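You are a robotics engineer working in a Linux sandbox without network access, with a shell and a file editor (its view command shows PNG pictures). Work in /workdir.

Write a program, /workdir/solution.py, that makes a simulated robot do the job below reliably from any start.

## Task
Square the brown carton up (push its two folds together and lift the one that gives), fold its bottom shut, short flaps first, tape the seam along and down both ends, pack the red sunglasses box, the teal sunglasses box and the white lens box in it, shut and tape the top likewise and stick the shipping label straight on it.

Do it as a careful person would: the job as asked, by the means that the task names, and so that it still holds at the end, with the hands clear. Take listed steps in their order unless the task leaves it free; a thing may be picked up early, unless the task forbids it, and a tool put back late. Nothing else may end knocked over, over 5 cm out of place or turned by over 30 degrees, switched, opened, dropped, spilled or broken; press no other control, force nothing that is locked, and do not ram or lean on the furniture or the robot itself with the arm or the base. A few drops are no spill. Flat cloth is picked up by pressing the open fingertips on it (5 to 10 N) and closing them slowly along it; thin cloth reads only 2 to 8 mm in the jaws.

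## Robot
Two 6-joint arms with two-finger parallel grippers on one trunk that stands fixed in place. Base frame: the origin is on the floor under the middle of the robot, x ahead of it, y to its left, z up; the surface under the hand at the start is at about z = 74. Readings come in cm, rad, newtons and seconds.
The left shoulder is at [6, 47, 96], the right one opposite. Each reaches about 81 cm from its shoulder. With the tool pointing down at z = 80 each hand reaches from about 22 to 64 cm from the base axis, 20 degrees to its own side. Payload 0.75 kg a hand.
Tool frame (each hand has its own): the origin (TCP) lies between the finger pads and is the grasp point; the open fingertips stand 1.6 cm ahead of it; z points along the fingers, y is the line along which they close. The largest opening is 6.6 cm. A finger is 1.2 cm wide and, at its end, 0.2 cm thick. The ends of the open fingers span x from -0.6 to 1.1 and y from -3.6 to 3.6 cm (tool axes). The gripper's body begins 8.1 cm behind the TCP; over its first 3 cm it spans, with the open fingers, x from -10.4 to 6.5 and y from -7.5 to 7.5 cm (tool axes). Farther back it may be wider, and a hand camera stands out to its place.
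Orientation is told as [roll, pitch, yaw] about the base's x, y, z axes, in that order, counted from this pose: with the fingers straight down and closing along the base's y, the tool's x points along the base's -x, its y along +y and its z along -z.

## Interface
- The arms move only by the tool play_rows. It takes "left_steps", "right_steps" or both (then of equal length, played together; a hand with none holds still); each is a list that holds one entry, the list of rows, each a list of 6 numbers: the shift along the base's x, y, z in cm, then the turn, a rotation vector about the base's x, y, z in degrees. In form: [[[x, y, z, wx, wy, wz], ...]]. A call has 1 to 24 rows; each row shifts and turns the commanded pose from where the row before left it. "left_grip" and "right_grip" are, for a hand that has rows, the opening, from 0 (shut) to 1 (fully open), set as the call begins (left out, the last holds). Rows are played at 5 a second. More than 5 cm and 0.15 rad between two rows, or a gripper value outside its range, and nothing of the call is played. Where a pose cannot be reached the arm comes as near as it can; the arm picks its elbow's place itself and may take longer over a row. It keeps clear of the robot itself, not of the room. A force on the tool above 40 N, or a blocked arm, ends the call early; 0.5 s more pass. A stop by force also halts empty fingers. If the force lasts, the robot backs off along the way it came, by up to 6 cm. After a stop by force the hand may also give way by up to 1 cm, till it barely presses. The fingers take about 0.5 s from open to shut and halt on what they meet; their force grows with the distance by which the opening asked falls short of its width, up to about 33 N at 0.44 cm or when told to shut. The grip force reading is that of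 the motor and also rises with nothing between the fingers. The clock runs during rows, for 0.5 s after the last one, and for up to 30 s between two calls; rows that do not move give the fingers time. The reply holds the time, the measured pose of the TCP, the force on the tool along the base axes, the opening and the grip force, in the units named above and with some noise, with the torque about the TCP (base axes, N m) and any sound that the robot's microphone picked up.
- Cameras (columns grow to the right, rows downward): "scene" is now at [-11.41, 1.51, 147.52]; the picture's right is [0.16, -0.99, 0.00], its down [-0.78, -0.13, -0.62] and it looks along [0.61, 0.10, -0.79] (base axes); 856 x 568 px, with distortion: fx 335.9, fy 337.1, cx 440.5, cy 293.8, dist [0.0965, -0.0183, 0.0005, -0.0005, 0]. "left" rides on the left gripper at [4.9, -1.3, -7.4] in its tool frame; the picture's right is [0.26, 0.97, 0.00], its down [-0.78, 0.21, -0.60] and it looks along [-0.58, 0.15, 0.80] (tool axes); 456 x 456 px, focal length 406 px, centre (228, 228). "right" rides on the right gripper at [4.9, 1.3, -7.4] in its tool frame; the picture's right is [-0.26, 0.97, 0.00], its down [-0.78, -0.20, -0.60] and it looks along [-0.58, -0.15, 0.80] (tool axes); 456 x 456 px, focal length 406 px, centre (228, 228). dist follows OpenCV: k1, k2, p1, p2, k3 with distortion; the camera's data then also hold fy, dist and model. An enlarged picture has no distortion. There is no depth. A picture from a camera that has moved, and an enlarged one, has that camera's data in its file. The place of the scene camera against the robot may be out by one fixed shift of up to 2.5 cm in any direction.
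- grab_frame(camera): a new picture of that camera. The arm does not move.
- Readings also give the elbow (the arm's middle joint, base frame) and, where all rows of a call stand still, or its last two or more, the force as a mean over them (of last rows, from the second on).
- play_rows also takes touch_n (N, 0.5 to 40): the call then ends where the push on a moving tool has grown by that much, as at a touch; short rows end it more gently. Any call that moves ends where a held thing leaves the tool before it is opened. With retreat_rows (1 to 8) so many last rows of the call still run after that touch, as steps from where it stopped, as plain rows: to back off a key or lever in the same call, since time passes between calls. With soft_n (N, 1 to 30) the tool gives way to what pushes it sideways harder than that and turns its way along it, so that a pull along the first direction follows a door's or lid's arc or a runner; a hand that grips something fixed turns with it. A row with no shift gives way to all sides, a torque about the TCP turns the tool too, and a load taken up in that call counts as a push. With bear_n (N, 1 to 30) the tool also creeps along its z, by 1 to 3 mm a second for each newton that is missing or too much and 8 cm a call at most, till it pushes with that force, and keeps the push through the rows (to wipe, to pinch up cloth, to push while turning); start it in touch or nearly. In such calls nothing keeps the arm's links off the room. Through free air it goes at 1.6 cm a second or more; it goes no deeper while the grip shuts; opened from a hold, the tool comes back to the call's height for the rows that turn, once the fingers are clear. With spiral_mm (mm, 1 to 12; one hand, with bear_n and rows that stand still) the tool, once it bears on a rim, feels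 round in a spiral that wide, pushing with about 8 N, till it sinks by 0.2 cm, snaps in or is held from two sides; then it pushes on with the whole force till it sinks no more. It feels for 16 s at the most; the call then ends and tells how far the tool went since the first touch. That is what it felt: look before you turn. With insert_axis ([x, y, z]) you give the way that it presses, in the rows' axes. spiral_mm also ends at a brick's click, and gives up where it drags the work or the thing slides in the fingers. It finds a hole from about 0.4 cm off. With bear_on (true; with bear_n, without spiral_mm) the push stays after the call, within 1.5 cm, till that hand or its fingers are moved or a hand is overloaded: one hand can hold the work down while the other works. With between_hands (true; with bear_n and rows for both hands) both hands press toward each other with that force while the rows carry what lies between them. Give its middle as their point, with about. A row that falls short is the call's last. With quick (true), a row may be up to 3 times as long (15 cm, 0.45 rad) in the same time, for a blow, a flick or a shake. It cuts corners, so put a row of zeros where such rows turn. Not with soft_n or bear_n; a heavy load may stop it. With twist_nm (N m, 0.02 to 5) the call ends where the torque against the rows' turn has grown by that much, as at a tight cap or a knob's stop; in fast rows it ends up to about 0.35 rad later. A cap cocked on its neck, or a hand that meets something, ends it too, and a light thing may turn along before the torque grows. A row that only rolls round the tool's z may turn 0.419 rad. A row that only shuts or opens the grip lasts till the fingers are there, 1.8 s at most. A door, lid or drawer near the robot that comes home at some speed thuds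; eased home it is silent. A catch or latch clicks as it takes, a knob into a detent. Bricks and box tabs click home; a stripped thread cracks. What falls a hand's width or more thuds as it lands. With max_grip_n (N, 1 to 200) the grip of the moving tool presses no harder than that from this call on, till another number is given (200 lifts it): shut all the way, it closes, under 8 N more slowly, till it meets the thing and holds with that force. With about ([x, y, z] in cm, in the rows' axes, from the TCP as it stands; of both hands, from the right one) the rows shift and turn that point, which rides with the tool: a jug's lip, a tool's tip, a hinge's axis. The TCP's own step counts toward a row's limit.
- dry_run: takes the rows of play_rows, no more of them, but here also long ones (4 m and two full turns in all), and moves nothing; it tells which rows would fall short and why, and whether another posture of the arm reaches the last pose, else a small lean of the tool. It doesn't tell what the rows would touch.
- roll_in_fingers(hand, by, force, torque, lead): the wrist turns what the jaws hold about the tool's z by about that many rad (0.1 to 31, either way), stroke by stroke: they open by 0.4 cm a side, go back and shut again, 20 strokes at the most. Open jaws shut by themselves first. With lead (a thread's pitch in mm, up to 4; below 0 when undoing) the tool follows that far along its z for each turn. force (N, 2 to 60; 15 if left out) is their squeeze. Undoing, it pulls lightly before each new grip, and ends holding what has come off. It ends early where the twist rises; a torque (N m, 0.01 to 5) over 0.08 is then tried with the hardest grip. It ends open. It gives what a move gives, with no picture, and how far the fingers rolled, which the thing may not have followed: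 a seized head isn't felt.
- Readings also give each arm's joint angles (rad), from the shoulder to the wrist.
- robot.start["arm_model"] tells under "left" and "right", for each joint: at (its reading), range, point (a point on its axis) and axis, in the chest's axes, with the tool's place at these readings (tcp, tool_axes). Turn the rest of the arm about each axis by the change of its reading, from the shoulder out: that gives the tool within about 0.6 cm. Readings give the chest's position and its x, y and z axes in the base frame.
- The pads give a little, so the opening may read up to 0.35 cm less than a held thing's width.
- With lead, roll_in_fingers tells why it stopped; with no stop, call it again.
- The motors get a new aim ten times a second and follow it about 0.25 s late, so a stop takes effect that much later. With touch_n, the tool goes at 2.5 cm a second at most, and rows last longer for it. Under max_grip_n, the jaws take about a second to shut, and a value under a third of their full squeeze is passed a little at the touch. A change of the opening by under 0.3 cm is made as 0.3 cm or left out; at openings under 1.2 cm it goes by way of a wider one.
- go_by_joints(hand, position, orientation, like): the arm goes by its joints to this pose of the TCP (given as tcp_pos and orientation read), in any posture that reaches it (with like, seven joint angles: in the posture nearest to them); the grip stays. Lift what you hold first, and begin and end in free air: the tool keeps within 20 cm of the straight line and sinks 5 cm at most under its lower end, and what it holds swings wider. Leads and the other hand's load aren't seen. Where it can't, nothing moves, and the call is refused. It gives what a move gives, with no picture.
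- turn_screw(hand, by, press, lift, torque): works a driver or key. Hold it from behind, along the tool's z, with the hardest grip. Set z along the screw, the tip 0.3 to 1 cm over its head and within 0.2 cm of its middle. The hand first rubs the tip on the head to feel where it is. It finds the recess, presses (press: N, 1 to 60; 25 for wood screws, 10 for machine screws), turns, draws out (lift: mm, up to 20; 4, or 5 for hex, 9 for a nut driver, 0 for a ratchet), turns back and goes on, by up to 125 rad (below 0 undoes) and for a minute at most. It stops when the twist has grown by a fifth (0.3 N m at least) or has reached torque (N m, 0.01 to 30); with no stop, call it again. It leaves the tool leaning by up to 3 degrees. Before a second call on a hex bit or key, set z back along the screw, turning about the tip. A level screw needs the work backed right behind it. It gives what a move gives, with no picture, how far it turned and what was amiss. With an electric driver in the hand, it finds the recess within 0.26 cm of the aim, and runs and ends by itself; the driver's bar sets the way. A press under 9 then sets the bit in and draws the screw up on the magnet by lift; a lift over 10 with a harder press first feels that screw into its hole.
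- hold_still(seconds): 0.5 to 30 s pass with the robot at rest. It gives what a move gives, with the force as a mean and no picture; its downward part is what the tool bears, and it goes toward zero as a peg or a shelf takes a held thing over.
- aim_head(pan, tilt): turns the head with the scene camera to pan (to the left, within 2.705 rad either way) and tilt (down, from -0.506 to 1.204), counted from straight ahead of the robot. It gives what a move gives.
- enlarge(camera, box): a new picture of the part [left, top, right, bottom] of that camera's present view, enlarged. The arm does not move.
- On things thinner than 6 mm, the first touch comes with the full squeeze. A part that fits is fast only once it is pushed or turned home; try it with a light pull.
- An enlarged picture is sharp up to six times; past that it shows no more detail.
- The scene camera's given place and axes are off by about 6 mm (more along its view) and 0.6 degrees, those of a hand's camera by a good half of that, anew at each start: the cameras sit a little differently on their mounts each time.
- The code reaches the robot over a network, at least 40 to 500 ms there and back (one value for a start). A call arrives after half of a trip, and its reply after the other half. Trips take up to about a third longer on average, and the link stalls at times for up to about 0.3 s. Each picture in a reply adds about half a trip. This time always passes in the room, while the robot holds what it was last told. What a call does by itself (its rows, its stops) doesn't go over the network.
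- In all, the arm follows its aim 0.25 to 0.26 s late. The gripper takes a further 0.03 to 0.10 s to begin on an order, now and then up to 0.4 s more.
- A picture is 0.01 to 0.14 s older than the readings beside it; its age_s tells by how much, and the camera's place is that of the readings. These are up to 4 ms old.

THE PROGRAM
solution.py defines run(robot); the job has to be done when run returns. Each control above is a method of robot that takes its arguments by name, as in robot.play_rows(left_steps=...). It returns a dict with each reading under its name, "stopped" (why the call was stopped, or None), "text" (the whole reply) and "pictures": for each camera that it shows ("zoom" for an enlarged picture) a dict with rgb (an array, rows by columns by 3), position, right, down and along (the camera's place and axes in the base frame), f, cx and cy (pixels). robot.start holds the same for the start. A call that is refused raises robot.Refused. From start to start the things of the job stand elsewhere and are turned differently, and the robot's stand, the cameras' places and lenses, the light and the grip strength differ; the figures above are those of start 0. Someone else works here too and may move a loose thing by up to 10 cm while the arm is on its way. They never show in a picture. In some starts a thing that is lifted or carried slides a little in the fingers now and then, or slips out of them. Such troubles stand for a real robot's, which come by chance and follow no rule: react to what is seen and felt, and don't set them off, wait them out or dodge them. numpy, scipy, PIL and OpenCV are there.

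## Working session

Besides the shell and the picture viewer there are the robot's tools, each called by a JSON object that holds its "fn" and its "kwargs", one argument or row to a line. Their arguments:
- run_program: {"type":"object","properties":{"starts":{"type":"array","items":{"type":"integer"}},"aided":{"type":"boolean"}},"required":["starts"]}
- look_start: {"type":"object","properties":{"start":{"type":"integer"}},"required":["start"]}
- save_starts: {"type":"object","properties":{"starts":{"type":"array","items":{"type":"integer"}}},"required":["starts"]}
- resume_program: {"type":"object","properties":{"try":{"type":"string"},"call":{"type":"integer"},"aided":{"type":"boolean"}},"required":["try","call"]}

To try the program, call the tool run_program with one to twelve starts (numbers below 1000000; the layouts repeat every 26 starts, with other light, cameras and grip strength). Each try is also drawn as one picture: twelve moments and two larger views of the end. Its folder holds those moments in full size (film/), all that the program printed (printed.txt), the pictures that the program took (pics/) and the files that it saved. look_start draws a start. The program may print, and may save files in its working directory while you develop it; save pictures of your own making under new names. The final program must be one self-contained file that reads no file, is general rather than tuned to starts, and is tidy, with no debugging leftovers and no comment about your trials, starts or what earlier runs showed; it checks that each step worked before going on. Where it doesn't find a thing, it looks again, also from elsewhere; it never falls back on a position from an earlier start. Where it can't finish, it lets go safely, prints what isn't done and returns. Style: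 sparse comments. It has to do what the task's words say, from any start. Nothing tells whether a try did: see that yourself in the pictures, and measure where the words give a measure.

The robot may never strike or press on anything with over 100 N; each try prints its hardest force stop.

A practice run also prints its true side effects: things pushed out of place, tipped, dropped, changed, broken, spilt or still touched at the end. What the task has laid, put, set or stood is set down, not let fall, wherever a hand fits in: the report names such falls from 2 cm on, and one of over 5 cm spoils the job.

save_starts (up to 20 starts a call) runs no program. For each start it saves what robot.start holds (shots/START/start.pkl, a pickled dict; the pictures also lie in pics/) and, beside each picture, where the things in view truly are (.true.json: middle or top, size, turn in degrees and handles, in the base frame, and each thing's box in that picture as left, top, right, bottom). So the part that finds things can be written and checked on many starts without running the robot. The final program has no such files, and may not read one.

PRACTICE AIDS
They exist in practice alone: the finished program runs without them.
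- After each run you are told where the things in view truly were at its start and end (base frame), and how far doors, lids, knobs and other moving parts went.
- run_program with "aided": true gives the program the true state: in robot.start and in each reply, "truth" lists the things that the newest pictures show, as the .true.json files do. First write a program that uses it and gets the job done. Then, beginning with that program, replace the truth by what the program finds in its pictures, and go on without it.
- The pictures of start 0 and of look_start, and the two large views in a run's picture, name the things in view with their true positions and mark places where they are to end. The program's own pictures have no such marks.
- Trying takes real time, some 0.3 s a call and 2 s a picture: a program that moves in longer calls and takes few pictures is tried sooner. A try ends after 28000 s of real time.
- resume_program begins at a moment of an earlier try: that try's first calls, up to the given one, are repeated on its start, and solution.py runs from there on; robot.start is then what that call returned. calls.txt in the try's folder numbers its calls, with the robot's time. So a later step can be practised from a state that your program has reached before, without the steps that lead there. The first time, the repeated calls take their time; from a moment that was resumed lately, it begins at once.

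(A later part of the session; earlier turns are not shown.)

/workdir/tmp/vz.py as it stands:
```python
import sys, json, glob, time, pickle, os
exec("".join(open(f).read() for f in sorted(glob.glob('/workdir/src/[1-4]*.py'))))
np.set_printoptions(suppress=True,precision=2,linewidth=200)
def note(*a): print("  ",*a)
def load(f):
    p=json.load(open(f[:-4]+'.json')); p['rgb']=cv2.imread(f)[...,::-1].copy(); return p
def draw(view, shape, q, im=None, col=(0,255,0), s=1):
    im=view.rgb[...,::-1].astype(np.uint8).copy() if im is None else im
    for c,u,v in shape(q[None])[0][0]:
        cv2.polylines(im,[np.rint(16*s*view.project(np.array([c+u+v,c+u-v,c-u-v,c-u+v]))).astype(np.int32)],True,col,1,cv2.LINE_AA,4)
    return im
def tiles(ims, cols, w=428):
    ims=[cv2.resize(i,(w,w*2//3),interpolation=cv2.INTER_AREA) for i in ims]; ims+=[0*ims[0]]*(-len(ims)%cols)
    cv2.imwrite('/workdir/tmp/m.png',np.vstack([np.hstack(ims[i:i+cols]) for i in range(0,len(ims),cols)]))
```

```bash
cd /workdir; cat src/50_job.py | sed -n 1,300p
```

```text
# ---------------------------------------------------------------- the job

REST = {"left": (vec(27, 52, 108), DOWN), "right": (vec(27, -52, 108), DOWN)}
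SHOWN = {"left": [(32, 28, 88), (44, 14, 88), (32, 4, 99), (42, -2, 88)], "right": [(42, -44, 88), (32, -26, 88), (44, -20, 99), (34, -6, 88)]}


def slope(R, way):
    """How far the shut fingers' face toward way overhangs (above 0) or slopes back, for each cm of height."""
    edges = np.array([(x, y, -1) for x in (0.16, -0.4) for y in (-0.45, 0.45)]) @ R.T
    return (edges @ way / np.maximum(edges[:, 2], 0.05)).max()


def arc(pose_at, start, end, step=12.0):
    return [pose_at(t) for t in np.linspace(start, end, int(abs(end - start) / step) + 2)[1:]]


class Job:
    def __init__(self, robot):
        self.rig = Rig(robot)
        self.eye = Eye(self.rig)
        self.items, self.carton, self.near, self.edge = {}, None, 19.0, 40.0

    # ------------------------------------------------------------ moving about

    def around(self, *without):
        """All that the arms have to keep clear of."""
        found = [*STAND, block((self.near + 56.5, 0, TABLE), np.eye(3), (20, 200, 56))]
        for name, item in self.items.items():
            if name not in without:
                found += item.blocks()
        return found + ([] if "carton" in without or self.carton is None else self.carton.blocks())

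    def plan(self, side, options, blocks, gap=0.0, others=None):
        best = choose(side, options, blocks, gap, others)
        if best is None or best[0] < 0:
            raise NoWay("the %s arm finds no way to work there" % side)
        note("plan", side, round(best[0], 2), best[-1] if isinstance(best[-1], tuple) else "")
        return best[1] if len(best) == 2 else best[1:]

    @property
    def place(self):
        return vec(np.clip(self.near + 15.5, 41, 44), -13.5, 0)

    def station(self, height):
        """Where the carton stands to be shut and taped."""
        return Carton(level(self.place, height), heading(SEAM - (1 + 2 * (self.place[0] - 41)) * (height == ON_FLAPS)))

    @property
    def packing_place(self):
        x = max(33, self.near + 11)
        return Carton(vec(x, 47 - np.sqrt(55.5 ** 2 - (x - 6) ** 2), ON_BOTTOM), heading(-60))

    def enter(self, side, path, gap=None):
        self.rig.travel(side, path, self.around(), gap)

    def approach(self, paths, gap):
        """Brings the hands to the start of their paths, and makes sure that the carton is still where it was."""
        for side, path in paths.items():
            self.enter(side, path, gap)
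        if self.eye.moved(self.carton):
            raise Trouble("the carton has been moved")

    def expect(self, kind, angle):
        self.carton.flaps.update({flap: max(t, angle) for flap, t in self.carton.flaps.items() if flap[0] == kind})

    def rest(self, *sides):
        for side in sides or SIDES:
            self.enter(side, [REST[side]])

    # ------------------------------------------------------------ the boxes

    def take(self, name, side, grasp):
        """Takes a box and lifts it."""
        rig = self.rig
        self.enter(side, [self.items[name].held(grasp, lift) for lift in (7, 0)], OPEN)
        for _ in range(4):
            item = self.items[name] = self.eye.box(name, self.items[name], side)
            rig.move({side: item.held(grasp, 4)}, speed=6)
            rig.settle(side, item.held(grasp, 4)[0])
            rig.touch(side, (item.held(grasp, 0.5)[0] - rig.pose(side)[0])[2] * EZ, 9)
            off = rig.pose(side)[0] - item.held(grasp)[0]
            note("take", name, item.axes.T @ off, rig.force(side))
            if off[2] < 1.1:
                rig.grip(side, 0, max_grip_n=10)
                rig.grip(side, 0)
                note("gap", rig.gap(side))
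                if abs(rig.gap(side) - item.size[1]) < 0.6:
                    rig.nudge(side, 8 * EZ, speed=10)
                    rig.load[side] = self.items.pop(name).balls(grasp)
                    return
                rig.grip(side, OPEN)
            rig.move({side: item.held(grasp, 7)}, speed=6)
        raise Trouble("the %s box can't be taken" % name)

    def set_down(self, side, pose):
        """Lowers what the hand holds until it is borne, and lets go."""
        rig = self.rig
        rig.move({side: shifted(pose, 1.8 * EZ)}, speed=5)
        rig.touch(side, (pose[0][2] - 1.5 - rig.pose(side)[0][2]) * EZ)
        note("set down", rig.pose(side)[0] - pose[0])
        rig.grip(side, OPEN)
        rig.load[side] = np.zeros((0, 4))

    def handy(self, name, item):
        """Whether the left hand could take a box from there with the carton standing ready for it."""
        blocks = self.around(name, "carton") + self.packing_place.blocks()
        return any(merit("left", [item.held(grasp, 7), item.held(grasp)], blocks, OPEN, floor=1.2) > 1.2
                   for grasp in (tip(-0.2 * EZ, leaning(flip, 40 * (name == "white"))) for flip in (0, 180)))

    def park(self, name, zones):
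        """Moves a box out of the zones, to where the left hand can take it from above."""
        item, blocks, rig = self.items[name], self.around(name), self.rig
        holds = []
        for side, (cost, grasp) in product(SIDES, item.grasps(skew=True)):
            m = merit(side, [item.held(grasp, 7), item.held(grasp)], blocks, OPEN, floor=0)
            holds += [(cost - min(m, 1.2) + 0.5 * (side == "right"), side, grasp)] * int(m > 0)
        holds.sort(key=lambda h: h[0])
        others = [b for n, i in self.items.items() if n != name for b in i.blocks()]
        spots = []
        for x, y, yaw in product(np.arange(self.near + 2, 60, 1.5), np.arange(self.edge - 2.5, 0, -1.5), range(0, 180, 15)):
            spot = Item((x, y), yaw, item.size)
            rim, far = spot.outline(), norm(spot.centre[:2] - SHOULDER["left"][:2])
            if far < 57 and rim[:, 0].min() > max(self.near, 21.5) and rim[:, 1].max() < self.edge and min(distance(rim, b).min() for b in zones) > 0:
                room = min(distance(rim, b).min() for b in others)
                spots += [(max(0, far - 50) / 6 - min(room, 3.5) - rim[:, 1].min() / 8 + rim[:, 0].max() / 30, spot)] * int(room > 1.6)
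        best = None
        for cost, spot in sorted(spots, key=lambda s: s[0])[::3]:
            if best is not None and cost + holds[0][0] > best[0] or not self.handy(name, spot):
                continue
            for (more, side, grasp), half in product(holds[:10] + holds[10::6], (0, 180)):
                goal = Item(spot.centre, spot.yaw + half, item.size)
                total = cost + more + abs(wrap(goal.yaw - item.yaw)) / 300
                if (best is None or total < best[0]) and merit(side, [goal.held(grasp, 7), goal.held(grasp)], blocks, OPEN, floor=0.5) > 0.5:
                    best = total, side, grasp, goal
        if best is None:
            raise Trouble("no room for the %s box" % name)
        _, side, grasp, goal = best
        note("park", name, side, grasp[1][:, 2] @ item.axes.T @ item.axes, goal.centre, goal.yaw)
        self.take(name, side, grasp)
        self.enter(side, [goal.held(grasp, 7), goal.held(grasp)])
        self.set_down(side, goal.held(grasp))
        rig.nudge(side, 8 * EZ)
        self.items[name] = goal
        self.rest(side)

    def pack(self, name, lane):
        """Lays a long box beside a long wall (lane 1 or -1) at the left end, or the short one (lane 0) at the right end.

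        The hand only fits the middle of the carton, so the long boxes go in tilted."""
        K, rig, item = self.carton, self.rig, self.items[name]
        a = K.a * (1 if K.a[1] < 0 else -1)
        way, side = (-a, lane * np.cross(EZ, a)) if lane else (a, np.cross(EZ, a))
        tilt, half = 21 * abs(lane), item.size / 2
        floor = level(K.middle, TABLE + 2 * K.BOARD + half[2] * cos(tilt) + half[1] * sin(tilt)) + 10.9 * sin(tilt) * side
        far, low = K.LONG - half[0], 1.5 if lane else 5.5
        stations = [(2 if lane else 0, 20.5), (far - 2, low), (far + 0.5, low), (far + 0.5, 0)]
        inner = K.blocks() + [block(level(K.middle - 4 * a, TABLE), K.axes, (16, 17, 10))] * (lane == 0)
        options = []
        for (cost, grasp), flip in product(item.grasps(), (0, 180)):
            A = turn(np.cross(side, EZ), tilt) @ turn(EZ, azimuth(a) + flip)
            inside = [(floor + d * way + z * EZ + A @ grasp[0], A @ grasp[1]) for d, z in stations]
            room = min(clearance(arm_balls("left", *pose, OPEN), inner) for pose in between([shifted(pose, -0.5 * way) for pose in inside]))
            if room > -0.8 and merit("left", [item.held(grasp, 7), item.held(grasp)], self.around(name), OPEN, floor=0.3) > 0.3:
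                options.append((cost / 2 - 3 * min(room, 0.8), inside, grasp, (round(room, 1), grasp[1][:, 2].round(2), flip)))
        path, grasp, _ = self.plan("left", options, self.around(name, "carton"), OPEN)
        self.take(name, "left", grasp)
        self.enter("left", path)
        self.eye.show("over carton")
        rig.move({"left": path[1]}, speed=6)
        rig.settle("left", path[1][0])
        rig.nudge("left", 2.5 * way, speed=3)
        self.eye.show("inside")
        for dodge in (0, 1.2, -2.4):
            if dodge:
                rig.nudge("left", 2 * EZ + dodge * side)
            down = path[3][0][2] - 1.5 - rig.pose("left")[0][2]
            rig.touch("left", down * EZ + 0.8 * way)
            note("set down", (rig.pose("left")[0] - path[3][0]) @ np.c_[way, side, EZ])
            if rig.pose("left")[0][2] < path[3][0][2] + 1.3:
                break
        rig.grip("left", OPEN)
        rig.load["left"] = np.zeros((0, 4))
        rig.move({"left": [shifted(rig.aim["left"], 6 * EZ), shifted(path[0], 1 * EZ)]}, speed=8)

    # ------------------------------------------------------------ the flat carton

    def flat_spot(self):
        """The nearest place for the flat carton from which it can be opened and taken up."""
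        K = self.carton
        fixed = [b for b in self.around("carton", *BOXES)]
        spots = []
        for dx, dy, twist in product(range(0, 17, 2), range(0, 15, 2), range(-10, 31, 5)):
            goal = Item(K.middle + (dx, dy, 0), K.yaw + twist, FLAT)
            rims = [Item(K.middle + t * vec(dx, dy, 0), K.yaw + t * twist, FLAT).outline() for t in (0.5, 1)]
            room = min(distance(np.vstack(rims), b).min() for b in fixed)
            fold, flap = goal.at(-20.5, -2.5, 0), goal.at(4, -11.4, 0)
            cost = max(0, 37 - flap[0]) + max(0, norm(level(fold - SHOULDER["left"], 0)) - 68) + max(0, abs(goal.yaw + 82) - 14) / 4
            moved = np.hypot(dx, dy) + abs(twist) / 2
            if abs(twist) <= 2.5 * np.hypot(dx, dy):
                spots.append((cost + (moved / 8 + 1.5 + 3 * max(0, 2 - room) if moved else 0), goal))
        return min(spots, key=lambda s: s[0])[1]

    def work_zones(self):
        P = self.packing_place
        return [block(level(self.place, TABLE), turn(EZ, SEAM), (31, 27, 20)), block(level(P.middle, TABLE), P.axes, (28.5, 21.5, 20))]

    def make_room(self, goal):
        K = self.carton
        zones = [goal.block(2), block(goal.at(-27, -2.5, 0), goal.axes, (14, 15, 20)), *self.work_zones()]
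        if norm(level(goal.centre - K.middle, 0)) > 1:
            zones.append(Item((K.middle + goal.centre) / 2, (K.yaw + goal.yaw) / 2, FLAT).block(2))
        for name in sorted(BOXES, key=lambda n: -self.items[n].centre[1]):
            item = self.items[name]
            if min(distance(item.outline(), b).min() for b in zones) < -0.5 or not self.handy(name, item):
                self.park(name, zones)
                return True

    def shift_flat(self, goal):
        """Drags the flat carton along the table under the open fingertips."""
        K, rig = self.carton, self.rig
        p, way, Q = level(K.middle, TABLE + 1.2), level(goal.centre - K.middle, 0), turn(EZ, goal.yaw - K.yaw)
        options = []
        for roll, lean in product(range(0, 360, 30), (0, 15, 30, -15, -30)):
            R = leaning(K.yaw + roll, lean)
            options.append((abs(lean) / 30, [tip(p + 7 * EZ, R), tip(p, R), tip(p + way, Q @ R), tip(p + way + 7 * EZ, Q @ R)]))
        path = self.plan("right", options, self.around("carton"), 6.0)
        self.approach({"right": path}, 6.0)
        rig.move({"right": shifted(path[1], 1.5 * EZ)}, speed=8)
        rig.touch("right", -4 * EZ)
        rig.move({"right": shifted(path[2], rig.aim["right"][0] - path[1][0])}, speed=5, bear_n=6)
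        rig.nudge("right", 7 * EZ)

    def open_up(self, height):
        """Pushes the folds together and lifts the right one. The height of that push has to be right within millimetres."""
        K, rig = self.carton, self.rig
        a, foot = K.a, K.foot + 2.5 * K.up
        stop, start, crease = foot - 13.2 * a, foot + 30.6 * a, foot + 12 * a + 0.4 * EZ
        upright = Carton.lying(K.foot - a, K.yaw, 84).blocks()
        options = []
        for yaw, lean, roll in product(range(-60, 61, 20), (18, 25, 32, 39, 46), range(0, 360, 45)):
            R = leaning(K.yaw + yaw, lean, roll)
            cost = 6 * max(0, -0.12 - slope(R, a)) + abs(yaw) / 200
            for more in (0, 10, 20):
                late = tip(stop, turn(K.up, -more) @ R)
                if cost < 2 and clearance(arm_balls("left", *late), upright) > -0.3:
                    options.append((cost + more / 60, [tip(stop + 8 * EZ, R), tip(stop, R), late]))
                    break
        left = self.plan("left", options, self.around("carton"))

        def lifting(t):
            R = leaning(K.yaw + 180, np.interp(t, [15, 50, 80], [23, 45, 52]))
            return tip(crease + np.interp(t, [10, 45], [14.3, 15.3]) * (cos(t) * a + sin(t) * EZ), R)

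        R = lifting(0)[1]
        self.approach({"right": [tip(start + 9 * EZ, R), tip(start, R), lifting(50), lifting(85)], "left": left}, 0)
        rig.move({"left": shifted(left[1], 2 * EZ), "right": tip(start + 2.5 * EZ, R)}, speed=8)
        ground = [rig.touch(side, -5 * EZ) for side in SIDES]
        if any(p is None for p in ground):
            raise Trouble("no table beside the carton")
        floor, lift = ground[1][2], height + 0.45

        def lag():
            return (rig.pose("right")[0] - rig.aim["right"][0]) @ a

        for _ in range(6):
            ready = tip(level(start, floor + lift), R)
            rig.move({"right": [tip(level(start, floor - 0.8), R), ready]}, speed=2)
            rig.nudge("right", -5.5 * a, speed=3)
            pushed, above = rig.aim["right"], rig.tip("right")[2] - floor
            note("push", round(above, 2), round(lag(), 2))
            if abs(above - height) < 0.2 and lag() > 1.0:
                rig.move({"right": [shifted(pushed, 4 * EZ), lifting(25), lifting(35)]}, speed=3)
                note("lift", round(lag(), 2), self.eye.angles())
                if lag() < 2.2:
                    break
                rig.move({"right": [lifting(25), shifted(pushed, 4 * EZ), pushed]}, speed=3)
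                height += 0.12
            lift += np.clip(height - above, -0.6, 0.6)
            rig.move({"right": ready}, speed=3)
        else:
            rig.move({side: shifted(rig.aim[side], 8 * EZ) for side in SIDES})
            return
        late = shifted(left[2], rig.aim["left"][0] - left[1][0])
        rig.move({"right": lifting(48)}, speed=5)
        rig.move({"right": lifting(60), "left": late}, speed=5)
        rig.move({"right": arc(lifting, 60, 84)}, speed=5)
        rig.wait(3)
        note("open", self.eye.angles())
        rig.move({"right": arc(lifting, 84, 24)}, speed=8)
        rig.move({"right": [shifted(lifting(14), 5 * a + EZ), shifted(lifting(14), 6 * a + 10 * EZ)]}, speed=8)

    def stand_up(self, goals):
        """Takes the lying carton by its upper flap and stands it on end at one of the goals. A thin tube is first raised against the left fingers."""
        K, rig = self.carton, self.rig
        a, n, out, thin = K.a, K.up, 5.6, K.corner < 65
        foot = K.foot + thin * min(0.0, (rig.tip("left") - K.foot) @ a + 12.5) * a
        high = TABLE + (30.5 if thin else 26.5)
        options = []
```

```bash
cd /workdir; cat src/50_job.py | sed -n 301,540p
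```

```text
        for goal, dip, aside, k, along in product(goals, range(12, 70, 8), range(-15, 61, 15), (1, -1), (-5,) if thin else (0, 4, 8)):
            flat = tool(turn(EZ, aside) @ -n, k * EZ)

            def held(t, dip, rise=0.0):
                crease = Carton.lying(foot, K.yaw, t).on_flap("long", 1, 0, 0, along) + (rise - 0.2) * EZ
                return crease + out * (cos(dip) * n + sin(dip) * EZ), turn(a, -dip) @ flat

            grip, R = K.on_flap("long", 1, 0, out, along) - 0.2 * EZ, turn(a, -dip) @ flat
            stood = goal.on_flap("long", 1, 0, out, along), goal.axes @ K.axes.T @ flat
            raising = [held(36, (dip + 16) / 2), held(50, 16), held(65, 12, 0.5), held(84, 12, 1)] if thin else [held(K.corner, dip)]
            swung = level(raising[-1][0] + 0.3 * (stood[0] - raising[-1][0]), high), turn(a, -50) @ flat
            path = [(grip + 5 * n + 7 * EZ, R), (grip + 5 * n + 0.5 * EZ, R), (grip, R), held(K.corner, dip), *raising,
                    shifted(raising[-1], 5 * EZ), swung, (level(stood[0], high), stood[1]), shifted(stood, 2.5 * EZ), stood]
            options.append((dip / 50 + abs(aside) / 120 + along / 15 + goals.index(goal) / 4, path, goal, (dip, aside, k, along, goal.middle, goal.yaw)))
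        path, goal, _ = self.plan("right", options, self.around("carton"), 5.5)
        self.approach({"right": path}, 5.5)
        rig.move({"right": path[1:3]}, speed=7)
        self.eye.show("before pinch")
        rig.move({"right": path[3]}, speed=4, gaps={"right": 0}, max_grip_n=200)
        rig.grip("right", 0)
        note("pinch", rig.gap("right"), self.eye.angles())
        if thin:
            rig.move({"right": path[4:-5]}, speed=6)
            rig.wait(10)
            self.eye.show("raised")
            rig.move({"left": [shifted(rig.aim["left"], 1.5 * EZ - a), shifted(rig.aim["left"], 10 * EZ - 8 * a)], "right": path[-5]})
            self.rest("left")
        rig.move({"right": path[-5:-2]}, speed=10, turning=25)
        self.eye.show("hanging")
        rig.move({"right": path[-2]}, speed=6)
        rig.touch("right", -4.5 * EZ)
        self.eye.show("standing")
        rig.grip("right", 3.0)
        rig.move({"right": backed(rig.aim["right"], 7)})
        self.carton = goal

    # ------------------------------------------------------------ the flaps

    def ends(self, kind, K=None):
        """Which of two opposite flaps falls to which hand."""
        K = K or self.carton
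        k = max((-1, 1), key=lambda k: K.hinge(kind, k)[0][1] - 0.3 * K.hinge(kind, k)[0][0])
        return {"left": (kind, k), "right": (kind, -k)}

    def pair(self, options, blocks, gap):
        """Paths for both hands that keep clear of each other; options gives those of one hand."""
        plans = []
        for first, second in (SIDES, SIDES[::-1]):
            one = choose(first, options(first), blocks, gap)
            two = choose(second, options(second), blocks, gap, [arm_balls(first, *pose, gap) for pose in one[1]])
            plans.append((min(one[0], two[0]), {first: one[1:], second: two[1:]}))
            if plans[-1][0] > 0.8:
                break
        room, plan = max(plans, key=lambda p: p[0])
        note("pair", round(room, 2), [plan[s][-1] for s in SIDES])
        if room < -0.3:
            raise NoWay("the arms find no way to work together there")
        return plan

    def square(self, goal):
        """Takes the open tube by its short flaps, bends its corners past square if it is still thin, and sets it down square."""
        K, rig, flaps = self.carton, self.rig, self.ends("short")
        yaw, over, error = K.yaw + wrap(goal.yaw - K.yaw, 180), K.corner < 72, np.clip(K.corner - 90, -12, 12)
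        error *= not over and abs(error) > 4

        def stage(t, corner, lift):
            middle = level(K.middle + t * (goal.middle - K.middle), K.middle[2] + lift)
            return Carton(middle, heading(K.yaw + t * (yaw - K.yaw)), EZ, corner)

        high = 5 if norm(level(goal.middle - K.middle, 0)) + abs(yaw - K.yaw) / 5 > 3 or over else 1.5
        stages = [stage(0, K.corner, 0), stage(0, K.corner, high)]
        if over:
            stages += [stage(0, c, high) for c in np.linspace(K.corner, 134, 6)[1:]] + [stage(0.2, 110, high)]
        stages += [stage(t, 90 - error, high) for t in (0.5, 1)] + [stage(1, 90 - error, 0)]

        def options(side):
            for lean, aside, q in product((0, 8, 16), range(-40, 41, 10), (1, -1)):
                path = []
                for C in stages:
                    _, u, half = C.hinge(*flaps[side])
                    R = tool(sin(lean) * u - cos(lean) * EZ + np.tan(np.radians(aside)) * unit(half), q * (cos(lean) * u + sin(lean) * EZ))
                    path.append((C.on_flap(*flaps[side], -lean, 6.9) + 0.18 * u, R))
                yield lean / 16 + abs(aside) / 60, [backed(path[0], 5.5)] + path + [backed(path[-1], 5.5)], (lean, aside, q)

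        plan = self.pair(options, self.around("carton"), 4.0)
        paths = {s: plan[s][0] for s in SIDES}
        self.approach(paths, 5.0)
        rig.move({s: paths[s][1] for s in SIDES}, speed=5)
        for s in SIDES:
            rig.settle(s, paths[s][1][0])
        rig.move({s: rig.aim[s] for s in SIDES}, gaps=dict.fromkeys(SIDES, 0), max_grip_n=200)
        self.eye.show("pinched")
        if over:
            rig.move({s: paths[s][2:8] for s in SIDES}, speed=8, turning=25)
            rig.wait(10)
            self.eye.show("over")
        rig.move({s: paths[s][8 if over else 2:-2] for s in SIDES}, speed=8, turning=25)
        self.eye.show("carried")
        rig.move({s: paths[s][-2] for s in SIDES}, speed=4)
        self.eye.show("down")
        rig.move({s: rig.aim[s] for s in SIDES}, gaps=dict.fromkeys(SIDES, 4.5))
        rig.move({s: paths[s][-1] for s in SIDES})
        self.carton = stage(1, 90, 0)

    def fold(self):
        """Folds the short flaps against each other with the outer fingers' pads, so that the carton stays put."""
        K, rig, flaps, end, gap = self.carton, self.rig, self.ends("short"), 80, 5.0
        blocks = self.around("carton") + [K.flap(*f, t) for f, t in K.flaps.items() if f[0] == "long"]

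        def options(side):
            flap = flaps[side]
            _, u, half = K.hinge(*flap)
            for lean, aside, q in product((10, 20, 30), range(-50, 51, 10), (1, -1)):
                R = tool(-EZ + np.tan(np.radians(lean)) * u + np.tan(np.radians(aside)) * unit(half), q * u)

                def pose(t, gap=gap, back=0.0, R=R, q=q):
                    return tip(K.on_flap(*flap, t, 6.3) - back * u + gap / 2 * q * R[:, 1], R)

                ready = pose(K.flaps[flap], OPEN, 2.2)
                yield abs(aside) / 100 + abs(lean - 20) / 30, [shifted(ready, 5.5 * EZ), ready, pose(45), pose(end)], pose, (lean, aside, q)

        plan = self.pair(options, blocks, gap)
        pose, start = {s: plan[s][1] for s in SIDES}, {s: K.flaps[flaps[s]] for s in SIDES}
        self.approach({s: plan[s][0] for s in SIDES}, OPEN)
        rig.move({s: plan[s][0][1] for s in SIDES}, speed=6)
        rig.move({s: shifted(pose[s](start[s], back=0.3), 0.4 * EZ) for s in SIDES}, speed=3, gaps=dict.fromkeys(SIDES, gap))
        rig.move({s: [pose[s](t) for t in np.linspace(start[s], end, 10)[1:]] for s in SIDES}, speed=3)
        rig.wait(5)
        rig.move({s: [pose[s](60), pose[s](35, back=1), shifted(pose[s](10, back=1), 4 * EZ)] for s in SIDES}, speed=6)
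        self.expect("short", 35)

    def tuck(self, end):
        """Bends both short flaps far into the carton, so that they stay nearly shut."""
        K, rig, flaps = self.carton, self.rig, self.ends("short")
        blocks = self.around("carton") + [K.flap(*f, t) for f, t in K.flaps.items() if f[0] == "long"]

        def options(side):
            flap = flaps[side]
            _, u, half = K.hinge(*flap)
            for lean, aside, roll in product((10, 17, 24), range(-20, 21, 10), range(0, 360, 15)):
                R = tool(-EZ + np.tan(np.radians(lean)) * u + np.tan(np.radians(aside)) * unit(half), half) @ turn(EZ, roll)
                for along in (-2, 0, 2):
                    path = [tip(K.on_flap(*flap, t, 5.6, along), R) for t in (K.flaps[flap], 75, 95, 115, end)]
                    yield abs(aside) / 60 + abs(lean - 17) / 30 + abs(along) / 5, [shifted(path[0], 4 * EZ - u)] + path, (lean, aside, roll, along)

        plan = self.pair(options, blocks, 0.0)
        paths = {s: plan[s][0] for s in SIDES}
        self.approach(paths, 0)
        rig.move({s: paths[s][1:] for s in SIDES}, speed=4)
        self.eye.show("tucked")
        for s in SIDES:
            rig.settle(s, paths[s][-1][0])
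        rig.wait(12)
        self.eye.show("held")
        rig.move({s: paths[s][-2::-1] + [backed(paths[s][0], 4)] for s in SIDES}, speed=7)
        self.expect("short", 76)

    def pinches(self, side, m):
        """Ways to bend a long flap by a pinch near the end that falls to this hand."""
        K = self.carton
        k, u, start = self.ends("short")[side][1], K.hinge("long", m)[1], K.flaps["long", m]
        blocks = [K.flap("long", -m, K.flaps["long", -m]), block(K.middle, K.axes, (24, 17, 9))]
        for aside, along, q in product(range(20, 71, 10), (7, 9), (1, -1)):
            path = []
            for t in np.maximum((0, 14, 28, 40, 56, 72), start):
                normal = cos(t) * u - sin(t) * EZ
                z = -cos(aside) * (sin(t) * u + cos(t) * EZ) - sin(aside) * k * K.a
                path.append((K.on_flap("long", m, t, 6.6, k * (along + sin(aside))) + 0.18 * normal, tool(z, q * normal)))
            room = min(clearance(arm_balls(side, *pose, 1.0), blocks) for pose in path)
            if room > 0:
                yield abs(aside - 45) / 50 - min(room, 1.5), [backed(path[0], 7)] + path + [backed(path[4], 6)], (aside, along, q, round(room, 1))

    def wedges(self, m):
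        """Ways to put the open fingers between the short flaps, clear of the long flap that is to be bent."""
        K = self.carton
        for (lean, across), aside in product(((15, 1.8), (22, 2.5), (30, 3.6)), (-10, 0, 10)):
            R = tool(sin(lean) * m * K.b - cos(lean) * EZ + sin(aside) * K.a, K.a)
            down = tip(K.top + across * m * K.b - 3.3 * EZ, R if R[:, 0] @ K.b * m < 0 else R @ turn(EZ, 180))
            yield abs(aside) / 15 + abs(lean - 24) / 20, [shifted(down, 14 * EZ - 2 * m * K.b), shifted(down, 8 * EZ - 0.3 * m * K.b), down]

    def bend_long(self, which, wedged):
        """Bends one of the long flaps in. The first would jam on the short flaps if the other hand did not wedge them down."""
        rig, fixed, plans = self.rig, self.around("carton"), []
        for (side, other), m in product((SIDES, SIDES[::-1]), which):
            room, wedge, away = 2.0, None, [arm_balls(other, *REST[other])]
            if wedged:
                room, wedge = choose(other, self.wedges(m), fixed, OPEN)
                away = [np.vstack([arm_balls(other, *pose, OPEN) for pose in wedge])] * 5 + away
            pinch = choose(side, self.pinches(side, m), fixed, 3.0, away)
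            if pinch:
                note(side, m, round(room, 2), round(pinch[0], 2), pinch[2])
                plans.append((min(room, pinch[0]) + min(pinch[2][3], 1), side, other, m, wedge, pinch[1]))
        _, side, other, m, wedge, pinch = max(plans, key=lambda p: p[0])
        self.enter(other, wedge or [REST[other]], OPEN)
        self.approach({side: pinch}, 5.0)
        rig.move({side: pinch[1]}, speed=5)
        rig.settle(side, pinch[1][0])
        rig.grip(side, 0, max_grip_n=200)
        self.eye.show("pinched")
        if wedged:
            rig.move({other: wedge[1:]}, speed=5)
            rig.settle(other, wedge[2][0])
        rig.move({side: [shifted(pose, -0.4 * EZ) for pose in pinch[2:5]]}, speed=4, turning=15)
        self.eye.show("started")
        if wedged:
            rig.move({other: wedge[1::-1]}, speed=8)
            self.rest(other)
        rig.move({side: [shifted(pose, -0.4 * EZ) for pose in pinch[5:7]]}, speed=4, turning=15)
        rig.wait(10)
        self.eye.show("held")
        rig.move({side: pinch[5:3:-1]}, speed=5, turning=20)
        rig.grip(side, 2.5)
        rig.move({side: backed(pinch[4], 7)})
        self.carton.flaps["long", m] = 39.0
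        self.expect("short", 85)

    def press_long(self):
        """Presses both long flaps shut for a while, after which one hand can hold them."""
        K, rig, flaps = self.carton, self.rig, self.ends("long")

        def options(side):
            flap = flaps[side]
            _, u, half = K.hinge(*flap)
            for lean, aside, roll in product((20, 30, 40), range(-40, 41, 20), range(0, 360, 30)):
                R = tool(-EZ + np.tan(np.radians(lean)) * u + np.tan(np.radians(aside)) * unit(half), half) @ turn(EZ, roll)
                path = [tip(K.on_flap(*flap, t, 6.2), R) for t in (K.flaps[flap] - 10, 55, 72, 90)]
                yield abs(aside) / 80 + abs(lean - 30) / 30, [shifted(path[0], 6 * EZ - u)] + path, (lean, aside, roll)

        plan = self.pair(options, self.around("carton"), 0.0)
        paths = {s: plan[s][0] for s in SIDES}
        self.approach(paths, 0)
        rig.move({s: paths[s][1:-1] + [shifted(paths[s][-1], -1.5 * EZ)] for s in SIDES}, speed=4)
        self.eye.show("pressed")
        rig.wait(12)
        rig.move({s: paths[s][-2::-1] for s in SIDES}, speed=7)
        self.expect("long", 53)
```

```bash
cd /workdir; cat src/60_tape.py src/70_label.py src/80_run.py
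```

```text
    # ------------------------------------------------------------ the tape

    def take_gun(self):
        rig = self.rig
        gun = self.items["gun"] = self.eye.gun()
        at = gun.at(*GUN_GRIP), gun.axes @ GUN_TAKEN
        self.enter("right", [shifted(at, 9 * EZ), at], 4.6)
        rig.move({"right": at}, speed=5)
        rig.settle("right", at[0])
        rig.grip("right", 0, max_grip_n=200)
        self.gun_place = self.items.pop("gun"), rig.aim["right"]
        rig.nudge("right", 15 * EZ, speed=5)
        rig.load["right"] = np.c_[(GUN_BALLS[:, :3] - GUN_GRIP) @ GUN_HELD, GUN_BALLS[:, 3]]

    def return_gun(self):
        rig, (gun, at) = self.rig, self.gun_place
        self.enter("right", [shifted(at, 15 * EZ), at])
        rig.move({"right": shifted(at, 6 * EZ)}, speed=6)
        rig.move({"right": at}, speed=2)
        self.eye.show("gun down", gun.centre, 16)
        rig.grip("right", 4.6)
        rig.load["right"], self.items["gun"] = np.zeros((0, 4)), gun
        rig.nudge("right", 10 * EZ, speed=6)

    def hold_seam(self, stroke):
        """Presses both long flaps shut with the left fingers, near the end that is taped last."""
        rig, (way, across, _) = self.rig, stroke.axes.T
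        gun = np.vstack([rig.balls("right", stroke.pose(x, 0, 1, rise), 2.2) for x, rise in ((-13, 100), (-7, 92), (-2, 85))])
        options = []
        for lean, q, x in product((20, 30, 40, 50), (1, -1), (7, 8.5, 10)):
            R = tool(-cos(lean) * EZ - sin(lean) * way, q * across)
            options.append((lean / 60 + (x - 7) / 6, [tip(stroke.place(x, 0, z), R) for z in (9, 3, 0)]))
        hold = self.plan("left", options, self.around("carton"), OPEN, [gun])
        self.enter("left", hold, OPEN)
        rig.move({"left": hold[1]}, speed=5)
        rig.move({"left": shifted(hold[2], 0.5 * EZ)}, speed=3, gaps={"left": 4.0})
        rig.move({"left": shifted(hold[2], -2.2 * EZ)}, speed=3, gaps={"left": 3.0})
        self.carton.flaps = dict.fromkeys(FLAPS, 90.0)

    def hold_beside(self, stroke):
        """Holds the carton down beside the seam."""
        rig, (way, across, _) = self.rig, stroke.axes.T
        gun = np.vstack([rig.balls("right", pose) for pose in stroke.path()[3:]])
        options = []
        for lean, aside, q, x in product((20, 30, 40, 50), range(-30, 31, 15), (1, -1), (-3, 0, 3, 6)):
            R = tool(-cos(lean) * EZ + sin(lean) * across + sin(aside) * way, q * way)
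            options.append((lean / 80 + abs(aside) / 60, [tip(stroke.place(x, -6.3, z), R) for z in (5, 0)]))
        hold = self.plan("left", options, self.around("carton"), 4.0, [gun])
        rig.nudge("left", 4 * EZ + 2 * way, speed=5)
        self.enter("left", hold, 4.0)
        rig.move({"left": shifted(hold[1], -1.6 * EZ)}, speed=4)

    def align(self, stroke):
        stroke.bias[1] = (self.eye.roller(stroke.place(*stroke.read())) - stroke.origin) @ stroke.axes[:, 1] - stroke.read()[1] + stroke.bias[1]

    def lay_tape(self, stroke):
        """Rolls up one end, along the seam and down the other end. The roller's readings tell where the edges are."""
        self.enter("right", stroke.path())
        self.align(stroke)
        for _ in range(3):
            stroke.step(0, 0.8 * np.clip(-6.5 - stroke.read()[2], -8, 8))
        wall = stroke.press(1)
        stroke.climb(-2.0, 1)
        at = stroke.climb(2.4)
        at = stroke.step(wall + 2.9 - at[0], 0.5, 86)
        at = stroke.step(wall + 2.9 - at[0], 2.0 - stroke.aim[2])
        for x, rise in ((wall + 2.9, 86), (wall + 2.9, 86), (wall + 2.1, 86), (-9, 86), (-6, 84), (-3, 82), (0, 75), (3, 66), (6, 55), (8.5, 44), (10, 35)):
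            if at[2] < -2.2:
                raise Trouble("the roller has left the top")
            at = stroke.step(x - at[0], at[2] - stroke.aim[2] + np.interp(rise, [35, 86], [-1.2, 0.0]), rise)
            note("along", at, stroke.aim, self.rig.force("right"))
            if x == -3:
                self.hold_beside(stroke)
                self.align(stroke)
                at = stroke.read()
        top = at[2]
        while at[2] > top - 0.55 and at[0] < stroke.END + 3:
            at = stroke.step(0.6, rise=33)
        note("edge", at, stroke.aim)
        stroke.step(1.5, -2.0)
        stroke.press(-1)
        stroke.climb(top - 7.3, -1)
        stroke.climb(top - 3.0, -1)
        stroke.climb(top + 1.2)
        stroke.step(0, 6)
        self.eye.show("taped", stroke.origin, 20)
        self.rig.nudge("left", 6 * EZ, speed=6)
        self.rest("left")
        self.rig.move({"right": [stroke.pose(x, 0, 9, rise) for x, rise in ((8, 45), (0, 70), (-12, 90))]}, speed=10, turning=20)

    # ------------------------------------------------------------ moving the shut carton

    def clasp(self, steps, swings):
        """Takes the carton by its ends, between two finger pads, and carries it through the steps.

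        Each gives the point between the pads, the carton's turn about the upright and the part of the hands' roll."""
        K, rig, ends = self.carton, self.rig, self.ends("short")
        axis = np.cross(EZ, K.b * np.sign(K.b[0]))

        def options(side):
            _, u, _ = K.hinge(*ends[side])
            for first, swing, q in product(range(-60, 16, 15), swings, (1, -1)):
                R = tool(sin(50) * u - cos(50) * EZ, q * (cos(50) * u + sin(50) * EZ))
                path = []
                for p, yaw, part in steps:
                    S = turn(EZ, yaw) @ turn(axis, first + part * swing) @ R
                    path.append(tip(p - 12.36 * turn(EZ, yaw) @ u + OPEN / 2 * q * S[:, 1], S))
                ready = shifted(path[0], -2.5 * u)
                cost = (swings[0] - swing) / 50 + abs(first + 0.4 * swings[0]) / 100
                yield cost, [shifted(ready, 5 * EZ), ready] + path + [shifted(path[-1], -3 * turn(EZ, yaw) @ u)], u, (first, swing, q)

        plan = self.pair(options, self.around("carton"), OPEN)
        paths, inward = ({s: plan[s][i] for s in SIDES} for i in (0, 1))
        self.approach(paths, OPEN)
        rig.move({s: paths[s][1] for s in SIDES}, speed=6)
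        for s in SIDES:
            rig.settle(s, paths[s][1][0])
        spans = []
        while len(spans) < 3 or spans[-3] - spans[-1] > 0.5 or spans[-1] > 2.5:
            if len(spans) > 10:
                raise Trouble("the carton isn't between the hands")
            rig.move({s: shifted(rig.aim[s], (0.5 if spans else 1.5) * inward[s]) for s in SIDES}, speed=3)
            spans.append(sum((paths[s][2][0] - rig.pose(s)[0]) @ inward[s] for s in SIDES))
        lag = {s: rig.aim[s][0] - paths[s][2][0] for s in SIDES}
        for i, (_, yaw, _) in enumerate(steps[1:] + steps[-1:]):
            rig.move({s: shifted(paths[s][3 + i], turn(EZ, yaw) @ lag[s]) for s in SIDES}, speed=4, turning=15)
            self.eye.show("clasp %d" % i, K.middle, 24)
        rig.move({s: shifted(rig.aim[s], 7 * EZ) for s in SIDES})

    def shift(self, goal):
        K = self.carton
        yaw = wrap(goal.yaw - K.yaw, 180)
        self.clasp([(K.middle + t * level(goal.middle - K.middle, 0) + z * EZ, t * yaw, 0) for t, z in ((0, 2), (0, 4), (0.5, 4), (1, 4), (1, 1.5))], (0,))
        self.carton = Carton(level(goal.middle, K.middle[2]), heading(K.yaw + yaw), flaps=K.flaps)

    def tip_over(self):
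        """Lifts the carton by a top corner of each end and rolls it onto its side."""
        K = self.carton
        away = K.b * np.sign(K.b[0])
        axis, edge = np.cross(EZ, away), level(self.place - 9.6 * away, TABLE)
        start = K.top - 6.3 * away - 2.3 * EZ
        over = [edge + turn(axis, t - 90) @ (16.8 * away + 15.2 * EZ) for t in (32, 45, 60, 76, 90)]
        steps = [(start, 0), (start + 4 * EZ, 0.25), (level((start + over[0]) / 2, over[0][2] + 1.5), 0.6), (over[0] + 1.5 * EZ, 1)] + [(p, 1) for p in over[1:]]
        self.clasp([(p, 0, part) for p, part in steps], (75, 60, 45, 30))
        self.carton = Carton.lying(edge + 13.6 * away, azimuth(away) - 90, 90)

    # ------------------------------------------------------------ the label

    def label_place(self, k):
        """On one of the long top flaps, along the seam."""
        K = self.carton
        goal = Item(K.top, K.yaw + 180 * (cos(K.yaw - SEAM) > 0), LABEL)
        goal.centre = K.top + 4.0 * k * goal.axes[:, 1]
        return goal

    def pressing(self, goal, others=None):
        options = []
        for lean, aside, q in product((10, 20, 30, 40), range(-30, 31, 15), (1, -1)):
            R = tool(-cos(lean) * EZ - sin(lean) * goal.axes[:, 0] + sin(aside) * goal.axes[:, 1], q * goal.axes[:, 1])
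            options.append((abs(lean - 20) / 60 + abs(aside) / 20, [tip(goal.at(x, 0, z), R) for x, z in ((4, 7), (2.5, 0), (-4.5, 0))]))
        return self.plan("right", options, self.around("carton"), 4.0, others)

    def take_label(self, label, goal):
        """Pinches the label's free end and draws it off the feeder. Gives the hand's turn against the label."""
        rig, way = self.rig, label.axes[:, 0]
        grip = level(label.at(-4.6, 0, 0), LABEL_HEIGHT)
        options = []
        for aside, q, dip in product((0, -15, 15, -30, 30), (1, -1), (18, 25)):
            hold = tool(heading(aside), q * EZ)
            R = label.axes @ turn(EY, dip) @ hold
            path = [tip(grip - back * way + up * EZ, R) for back, up in ((5, 8), (4, 0), (0, 0), (4, 3), (8, 10))]
            path += [tip(goal.at(-4.4, 0, z), goal.axes @ turn(EY, 30) @ hold) for z in (14, 0)]
            options.append((abs(aside) / 30 + dip / 50, path, hold, (aside, q, dip)))
        path, hold, _ = self.plan("left", options, self.around("carton"), 3.0)
        self.enter("left", path, 3.5)
        rig.move({"left": path[1]}, speed=6)
        rig.settle("left", path[1][0])
        rig.nudge("left", 4 * way, speed=4)
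        rig.grip("left", 0, max_grip_n=200)
        self.eye.show("pinched", grip, 9)
        rig.move({"left": path[3:5]}, speed=3)
        return hold

    def lay_label(self, goal, hold):
        """Lets the label's far end down first, and holds that while the finger comes off the glue."""
        rig, way = self.rig, goal.axes[:, 0]

        def held(droop):
            return tip(goal.at(5.6 - 10 * cos(droop), 0, 10 * sin(droop)), goal.axes @ turn(EY, 30) @ hold)

        press = self.pressing(goal, [arm_balls("left", *held(8), 3.0)] * 2 + [arm_balls("left", *REST["left"])])
        self.approach({"left": [shifted(held(45), 6 * EZ), held(5)]}, None)
        rig.move({"left": shifted(held(45), 2.5 * EZ)}, speed=4)
        rig.settle("left", held(45)[0] + 2.5 * EZ)
        lag = level(rig.aim["left"][0] - held(45)[0], 0)
        rig.move({"left": [shifted(held(t), lag) for t in (45, 32, 20, 10)]}, speed=2.5)
        self.enter("right", press, 4.0)
        rig.move({"right": shifted(press[1], 2 * EZ)}, speed=5)
        rig.touch("right", -4 * EZ)
        rig.nudge("right", -1.6 * EZ, speed=3)
        self.eye.show("pressed", goal.centre, 10)
        rig.grip("left", 1.5)
        rig.nudge("left", -4.5 * way, speed=2)
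        self.eye.show("left", goal.centre, 10)
        rig.nudge("left", -3 * way + 6 * EZ, speed=6)
        rig.nudge("right", 7 * EZ, speed=6)

    def rub_label(self, label):
        rig, press = self.rig, self.pressing(label)
        self.approach({"right": press}, 4.0)
        rig.move({"right": tip(label.at(4.5, 0, 2), press[1][1])}, speed=6)
        rig.touch("right", -4 * EZ)
        depth = rig.tip("right")[2] - label.centre[2] - 1.5
        rig.move({"right": [tip(label.at(x, 0, depth + z), press[1][1]) for x in np.linspace(4.5, -4.5, 5) for z in (3.5, 0, 0, 3.5)]}, speed=4)
        rig.nudge("right", 5 * EZ)

    # ------------------------------------------------------------ the steps: each looks, does what is missing and tells when all is done

    def calibrate(self):
        """Shows the scene camera the shut fingertips at several places."""
        rig, sightings = self.rig, []
        rig.state = rig.robot.aim_head(pan=0.0, tilt=0.9)
        self.rest()
        camera = self.eye.scene().origin
        self.near, self.edge = self.eye.table()
        for side, places in SHOWN.items():
            for p in map(np.array, places):
                ray, inward = unit(p - camera), unit(np.cross(p - camera, EZ)) * (1 if side == "left" else -1)
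                options = []
                for dip, back, q in product((-45, -30, -15, 0, 15, 30, 45), (0, 20, 35), (1, -1)):
                    z = turn(ray, dip) @ (cos(back) * inward + sin(back) * ray)
                    options.append((back / 30 + abs(z[2] + 0.3), [tip(p, tool(z, q * np.cross(z, ray)))]))
                self.enter(side, self.plan(side, options, self.around() + [block((50, 0, TABLE), np.eye(3), (70, 200, 16))]), 0)
                sightings.append(self.eye.fingertips(side))
            self.rest(side)
        self.eye.calibrate([s for s in sightings if s])
        self.near, self.edge = self.eye.table()

    def look(self):
        self.rest()
        self.carton = self.eye.carton(self.carton)
        return self.carton

    def off(self, goal):
        K = self.carton
        return norm(level(K.middle - goal.middle, 0)) + abs(wrap(K.yaw - goal.yaw, 180)) / 4

    def prepare(self):
        K = self.look()
        self.items.update(self.eye.things(self.items))
        goal = self.flat_spot()
        if self.make_room(goal):
            return False
        if norm(level(goal.centre - K.middle, 0)) < 1:
            return True
        self.shift_flat(goal)

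    def stand(self):
        K = self.look()
        if K.up[2] > 0.5:
            return True
        if K.corner < 14:
            self.open_up(0.33)
            self.carton = K = self.eye.carton(self.carton)
        if K.corner >= 14:
            self.stand_up([Carton(level(self.place + shift, ON_FLAPS), heading(yaw), corner=45) for yaw in (-50, -65, -80) for shift in (0 * EY, -5 * EY)])

    def shut(self):
        K = self.look()
        goal = self.station(K.middle[2])
        short, long = ([K.flaps[kind, k] for k in (-1, 1)] for kind in ("short", "long"))
        if max(short) < 20 and (abs(K.corner - 90) > 4 or self.off(goal) > 3):
            self.square(goal)
        elif max(short) >= 20 and self.off(goal) > 7:
            self.shift(goal)
        elif min(short) < 22:
            self.fold()
        elif min(short) < 66:
            self.tuck(134 if K.middle[2] == ON_FLAPS else 127)
        elif min(long) < 25:
            self.bend_long([k for k in (-1, 1) if K.flaps["long", k] < 25], max(long) < 25)
        elif min(long) < 45:
            self.press_long()
        else:
            return True

    def tape(self):
        K = self.look()
        if self.eye.taped(K):
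            if "gun" not in self.items:
                self.return_gun()
            return True
        stroke = Stroke(self.rig, K)
        if roomiest("right", stroke.path())[0] < 12 and self.off(self.station(K.middle[2])) > 2:
            return self.shift(self.station(K.middle[2]))
        self.take_gun()
        self.hold_seam(stroke)
        self.lay_tape(stroke)
        self.return_gun()

    def turn_over(self):
        K, P = self.look(), self.packing_place
        if K.middle[2] == ON_BOTTOM:
            return True
        if K.middle[2] == ON_FLAPS:
            return self.tip_over()
        W = self.station(ON_BOTTOM)
        self.stand_up([Carton(P.middle + t * (W.middle - P.middle), heading(P.yaw + t * wrap(W.yaw - P.yaw, 180))) for t in (0, 0.3, 0.6, 1)])

    def fill(self):
        self.look()
        self.items.update(self.eye.things(self.items))
        missing = [name for name in BOXES if not self.eye.packed(name, self.carton)]
        if not missing:
            return True
        if self.off(self.packing_place) > 3:
            return self.square(self.packing_place)
        try:
            self.pack(missing[0], LANES[missing[0]])
        except NoWay:
            if missing[0] not in self.items:
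                raise
            self.park(missing[0], self.work_zones())

    def stick(self):
        K = self.look()
        label = self.eye.label(K)
        if label.centre[2] > K.top[2] - 1:
            self.rub_label(label)
            return True
        goal = self.label_place(-1)
        self.lay_label(goal, self.take_label(label, goal))

    def let_go(self):
        """Puts down what the hands hold and takes them away."""
        rig = self.rig
        if "gun" not in self.items and rig.gap("right") > 1:
            rig.nudge("right", 8 * EZ, speed=5)
            self.return_gun()
        for side in SIDES:
            rig.grip(side, max(3.0, min(OPEN, rig.gap(side) + 2)))
            rig.load[side] = np.zeros((0, 4))
        self.rest()

    def persist(self, step, rounds):
        troubles = 0
        for _ in range(rounds):
            try:
                mark(self, step.__name__)
                if step():
                    return
            except Trouble as trouble:
                print("%s: %s" % (step.__name__, trouble))
                troubles += 1
                if troubles > TROUBLES:
                    raise
                self.let_go()
        raise Trouble("it doesn't come right")

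    def steps(self):
        return [("make room for the work", self.prepare, 12), ("square the carton up", self.stand, 6),
                ("fold the bottom shut", self.shut, 14), ("tape the bottom", self.tape, 6),
                ("turn the carton over", self.turn_over, 6), ("pack the boxes", self.fill, 14),
                ("fold the top shut", self.shut, 14), ("tape the top", self.tape, 6), ("stick the label on", self.stick, 6)]
```

```bash
cd /workdir; ls runs/078_start4 runs/078_start3; tail -8 runs/078_start4/log.txt | cut -c1-260; tail -5 runs/078_start4/calls.txt | cut -c1-400; cat tmp/v2.py tmp/rec.py
```

```text
runs/078_start3:
arms.pkl
calls.txt
data.pkl
film
film.png
log.txt
notes.txt
pics
printed.txt
solution.py

runs/078_start4:
calls.txt
film
film.png
log.txt
notes.txt
pics
printed.txt
solution.py
141 play_  R d[ 1.1  3.6 -0.4] tip[ 32.2 -17.1  93.1] F[-2. -3. -1.] g0.0 
142 enlar {'camera': 'scene'} 
143 play_  R d[  8.9 -14.6  14.8] tip[ 41.9 -31.  106.6] F[-0. -1. -1.] g0.0 
144 go_by {'hand': 'right'} R d[0 0 0] tip[ 51.1 -16.5 123.7] F[2. 1. 0.] g0.0 
145 play_  R d[ -6.4  -1.9 -28.1] tip[ 43.5 -18.8  96.2] F[2. 0. 1.] g0.0 
146 enlar {'camera': 'scene'} 
147 play_  R d[10.2 -5.1 28. ] tip[ 55.3 -23.4 122.3] F[ 1. -0. -1.] g0.0 
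148 go_by {'hand': 'right'} R d[0 0 0] tip[ 63.4 -33.2 139.9] F[-21.  -4. -12.] g0.0 STOP stopped (right hand): the force on the tool passed its limit at 72 N (the readings are from after the stop); the commanded pose is now the measured one 
144 367.8 s go_by_joints
145 370.7 s play_rows
146 370.8 s enlarge
147 373.6 s play_rows
148 376.4 s go_by_joints
exec(open('/workdir/tmp/rec.py').read())
np.set_printoptions(legacy="1.25")
N=[]
def note(*a): N.append(a)
for d in sorted(glob.glob('runs/*/data.pkl')):
    d=d[:-9]; r=R(d); e=Eye(Rig(r)); T=r.T; e.correction=pickle.load(open(d+'/true.pkl','rb')) if os.path.exists(d+'/true.pkl') else r.d['correction']
    out=[e.table()]; pairs=[]
    def err(i,n,dy=0):
        if i is None or n not in T: return (n[:4],i is not None,n in T)
        pairs.append((i.centre,level(T[n]['centre'],i.centre[2])))
        return np.r_[(i.centre-T[n]['centre'])[:2],wrap(i.yaw-T[n]['yaw']-dy,180)].round(1)
    try:
        K=e.carton(Carton.lying(vec(42,-12,0),-90,2)); t=T['brown carton']; out.append(np.r_[(K.foot-t['centre'])[:2],K.yaw-t['yaw'],K.corner].round(1)); pairs.append((K.foot,level(t['centre'],74)))
    except Trouble as x: out.append(str(x)); K=Carton.lying(vec(42,-12,0),-90,2)
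    g=e.gun(); l=e.label_on_feeder(); out+=[err(g,'red tape gun'),err(l,'shipping label',90)]
    av=([g.block(1)] if g else [])+([block(l.centre,l.axes,(22,16,20))] if l else [])
    B=e.boxes(BOXES,av,K)
    for n,m in (('red','red sunglasses box'),('teal','teal sunglasses box'),('white','white lens box')):
        i=B.get(n); out.append(err(i,m))
        if i and tuple(i.size)!=BOXES[n]: out.append('SIDE')
    print(d[5:],*out)
    if 'n' in sys.argv: print(N)
    N.clear()
    if 'c' in sys.argv:
        v=e.scene(); px=v.project(np.array([p for p,_ in pairs])); P=np.array([p for _,p in pairs])
        def res(c):
            w=View(dict(e.frame,rgb=e.frame['rgb'][:4,:4]),c); return np.r_[((w.project(P)-px)/0.6).ravel(),c/[1.5,1.5,1.5,.4,.4,.4]]
        c=least_squares(res,e.correction,loss='soft_l1').x; pickle.dump(c,open(d+'/true.pkl','wb')); print('   true',c,'tips',r.d['correction'])
        for p,pix,o,ax,f,cen in pickle.load(open(d+'/sight.pkl','rb')):
            dd=(p-o-c[:3])@(spin(c[3:])@ax); print('     ',p.round(),((pix-cen)/f*dd[2]-dd[:2]).round(1),end='')
        print()
exec(open('/workdir/tmp/vz.py').read())
class R:
    """replays recorded tiles as zooms"""
    def __init__(s,d):
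        s.d=pickle.load(open(d+'/data.pkl','rb')); s.start=s.d['state']; s.T=s.d['truth']
    def grab_frame(s,camera): return {'pictures':{'scene':s.d['frame']}}
    def enlarge(s,camera,box):
        p=s.d['frame']; v=View(p); l,t,r,b=box; k=856/(r-l); W,H=856,int((b-t)*k)
        xy=(np.array([[l,t]])-v.centre)/v.f; bent=xy.copy()
        for _ in range(6): xy=bent/v.stretch(xy)
        f=p['f']*k; c=-xy[0]*f; g=(np.mgrid[:H,:W].transpose(1,2,0)[...,::-1]-c)/f; uv=(g*v.stretch(g)*v.f+v.centre).astype(np.float32)
        rgb=cv2.remap(p['rgb'],uv,None,cv2.INTER_CUBIC)
        for z in s.d['tiles']:
            uv=(g*z['f']+(z['cx'],z['cy'])).astype(np.float32); m=((uv>1)&(uv<np.array(z['rgb'].shape[1::-1])-2)).all(2)
            rgb[m]=cv2.remap(z['rgb'],uv,None,cv2.INTER_LINEAR)[m]
        return {'pictures':{'zoom':dict({n:p[n] for n in('position','right','down','along')},f=f,cx=c[0],cy=c[1],rgb=rgb)}}
```

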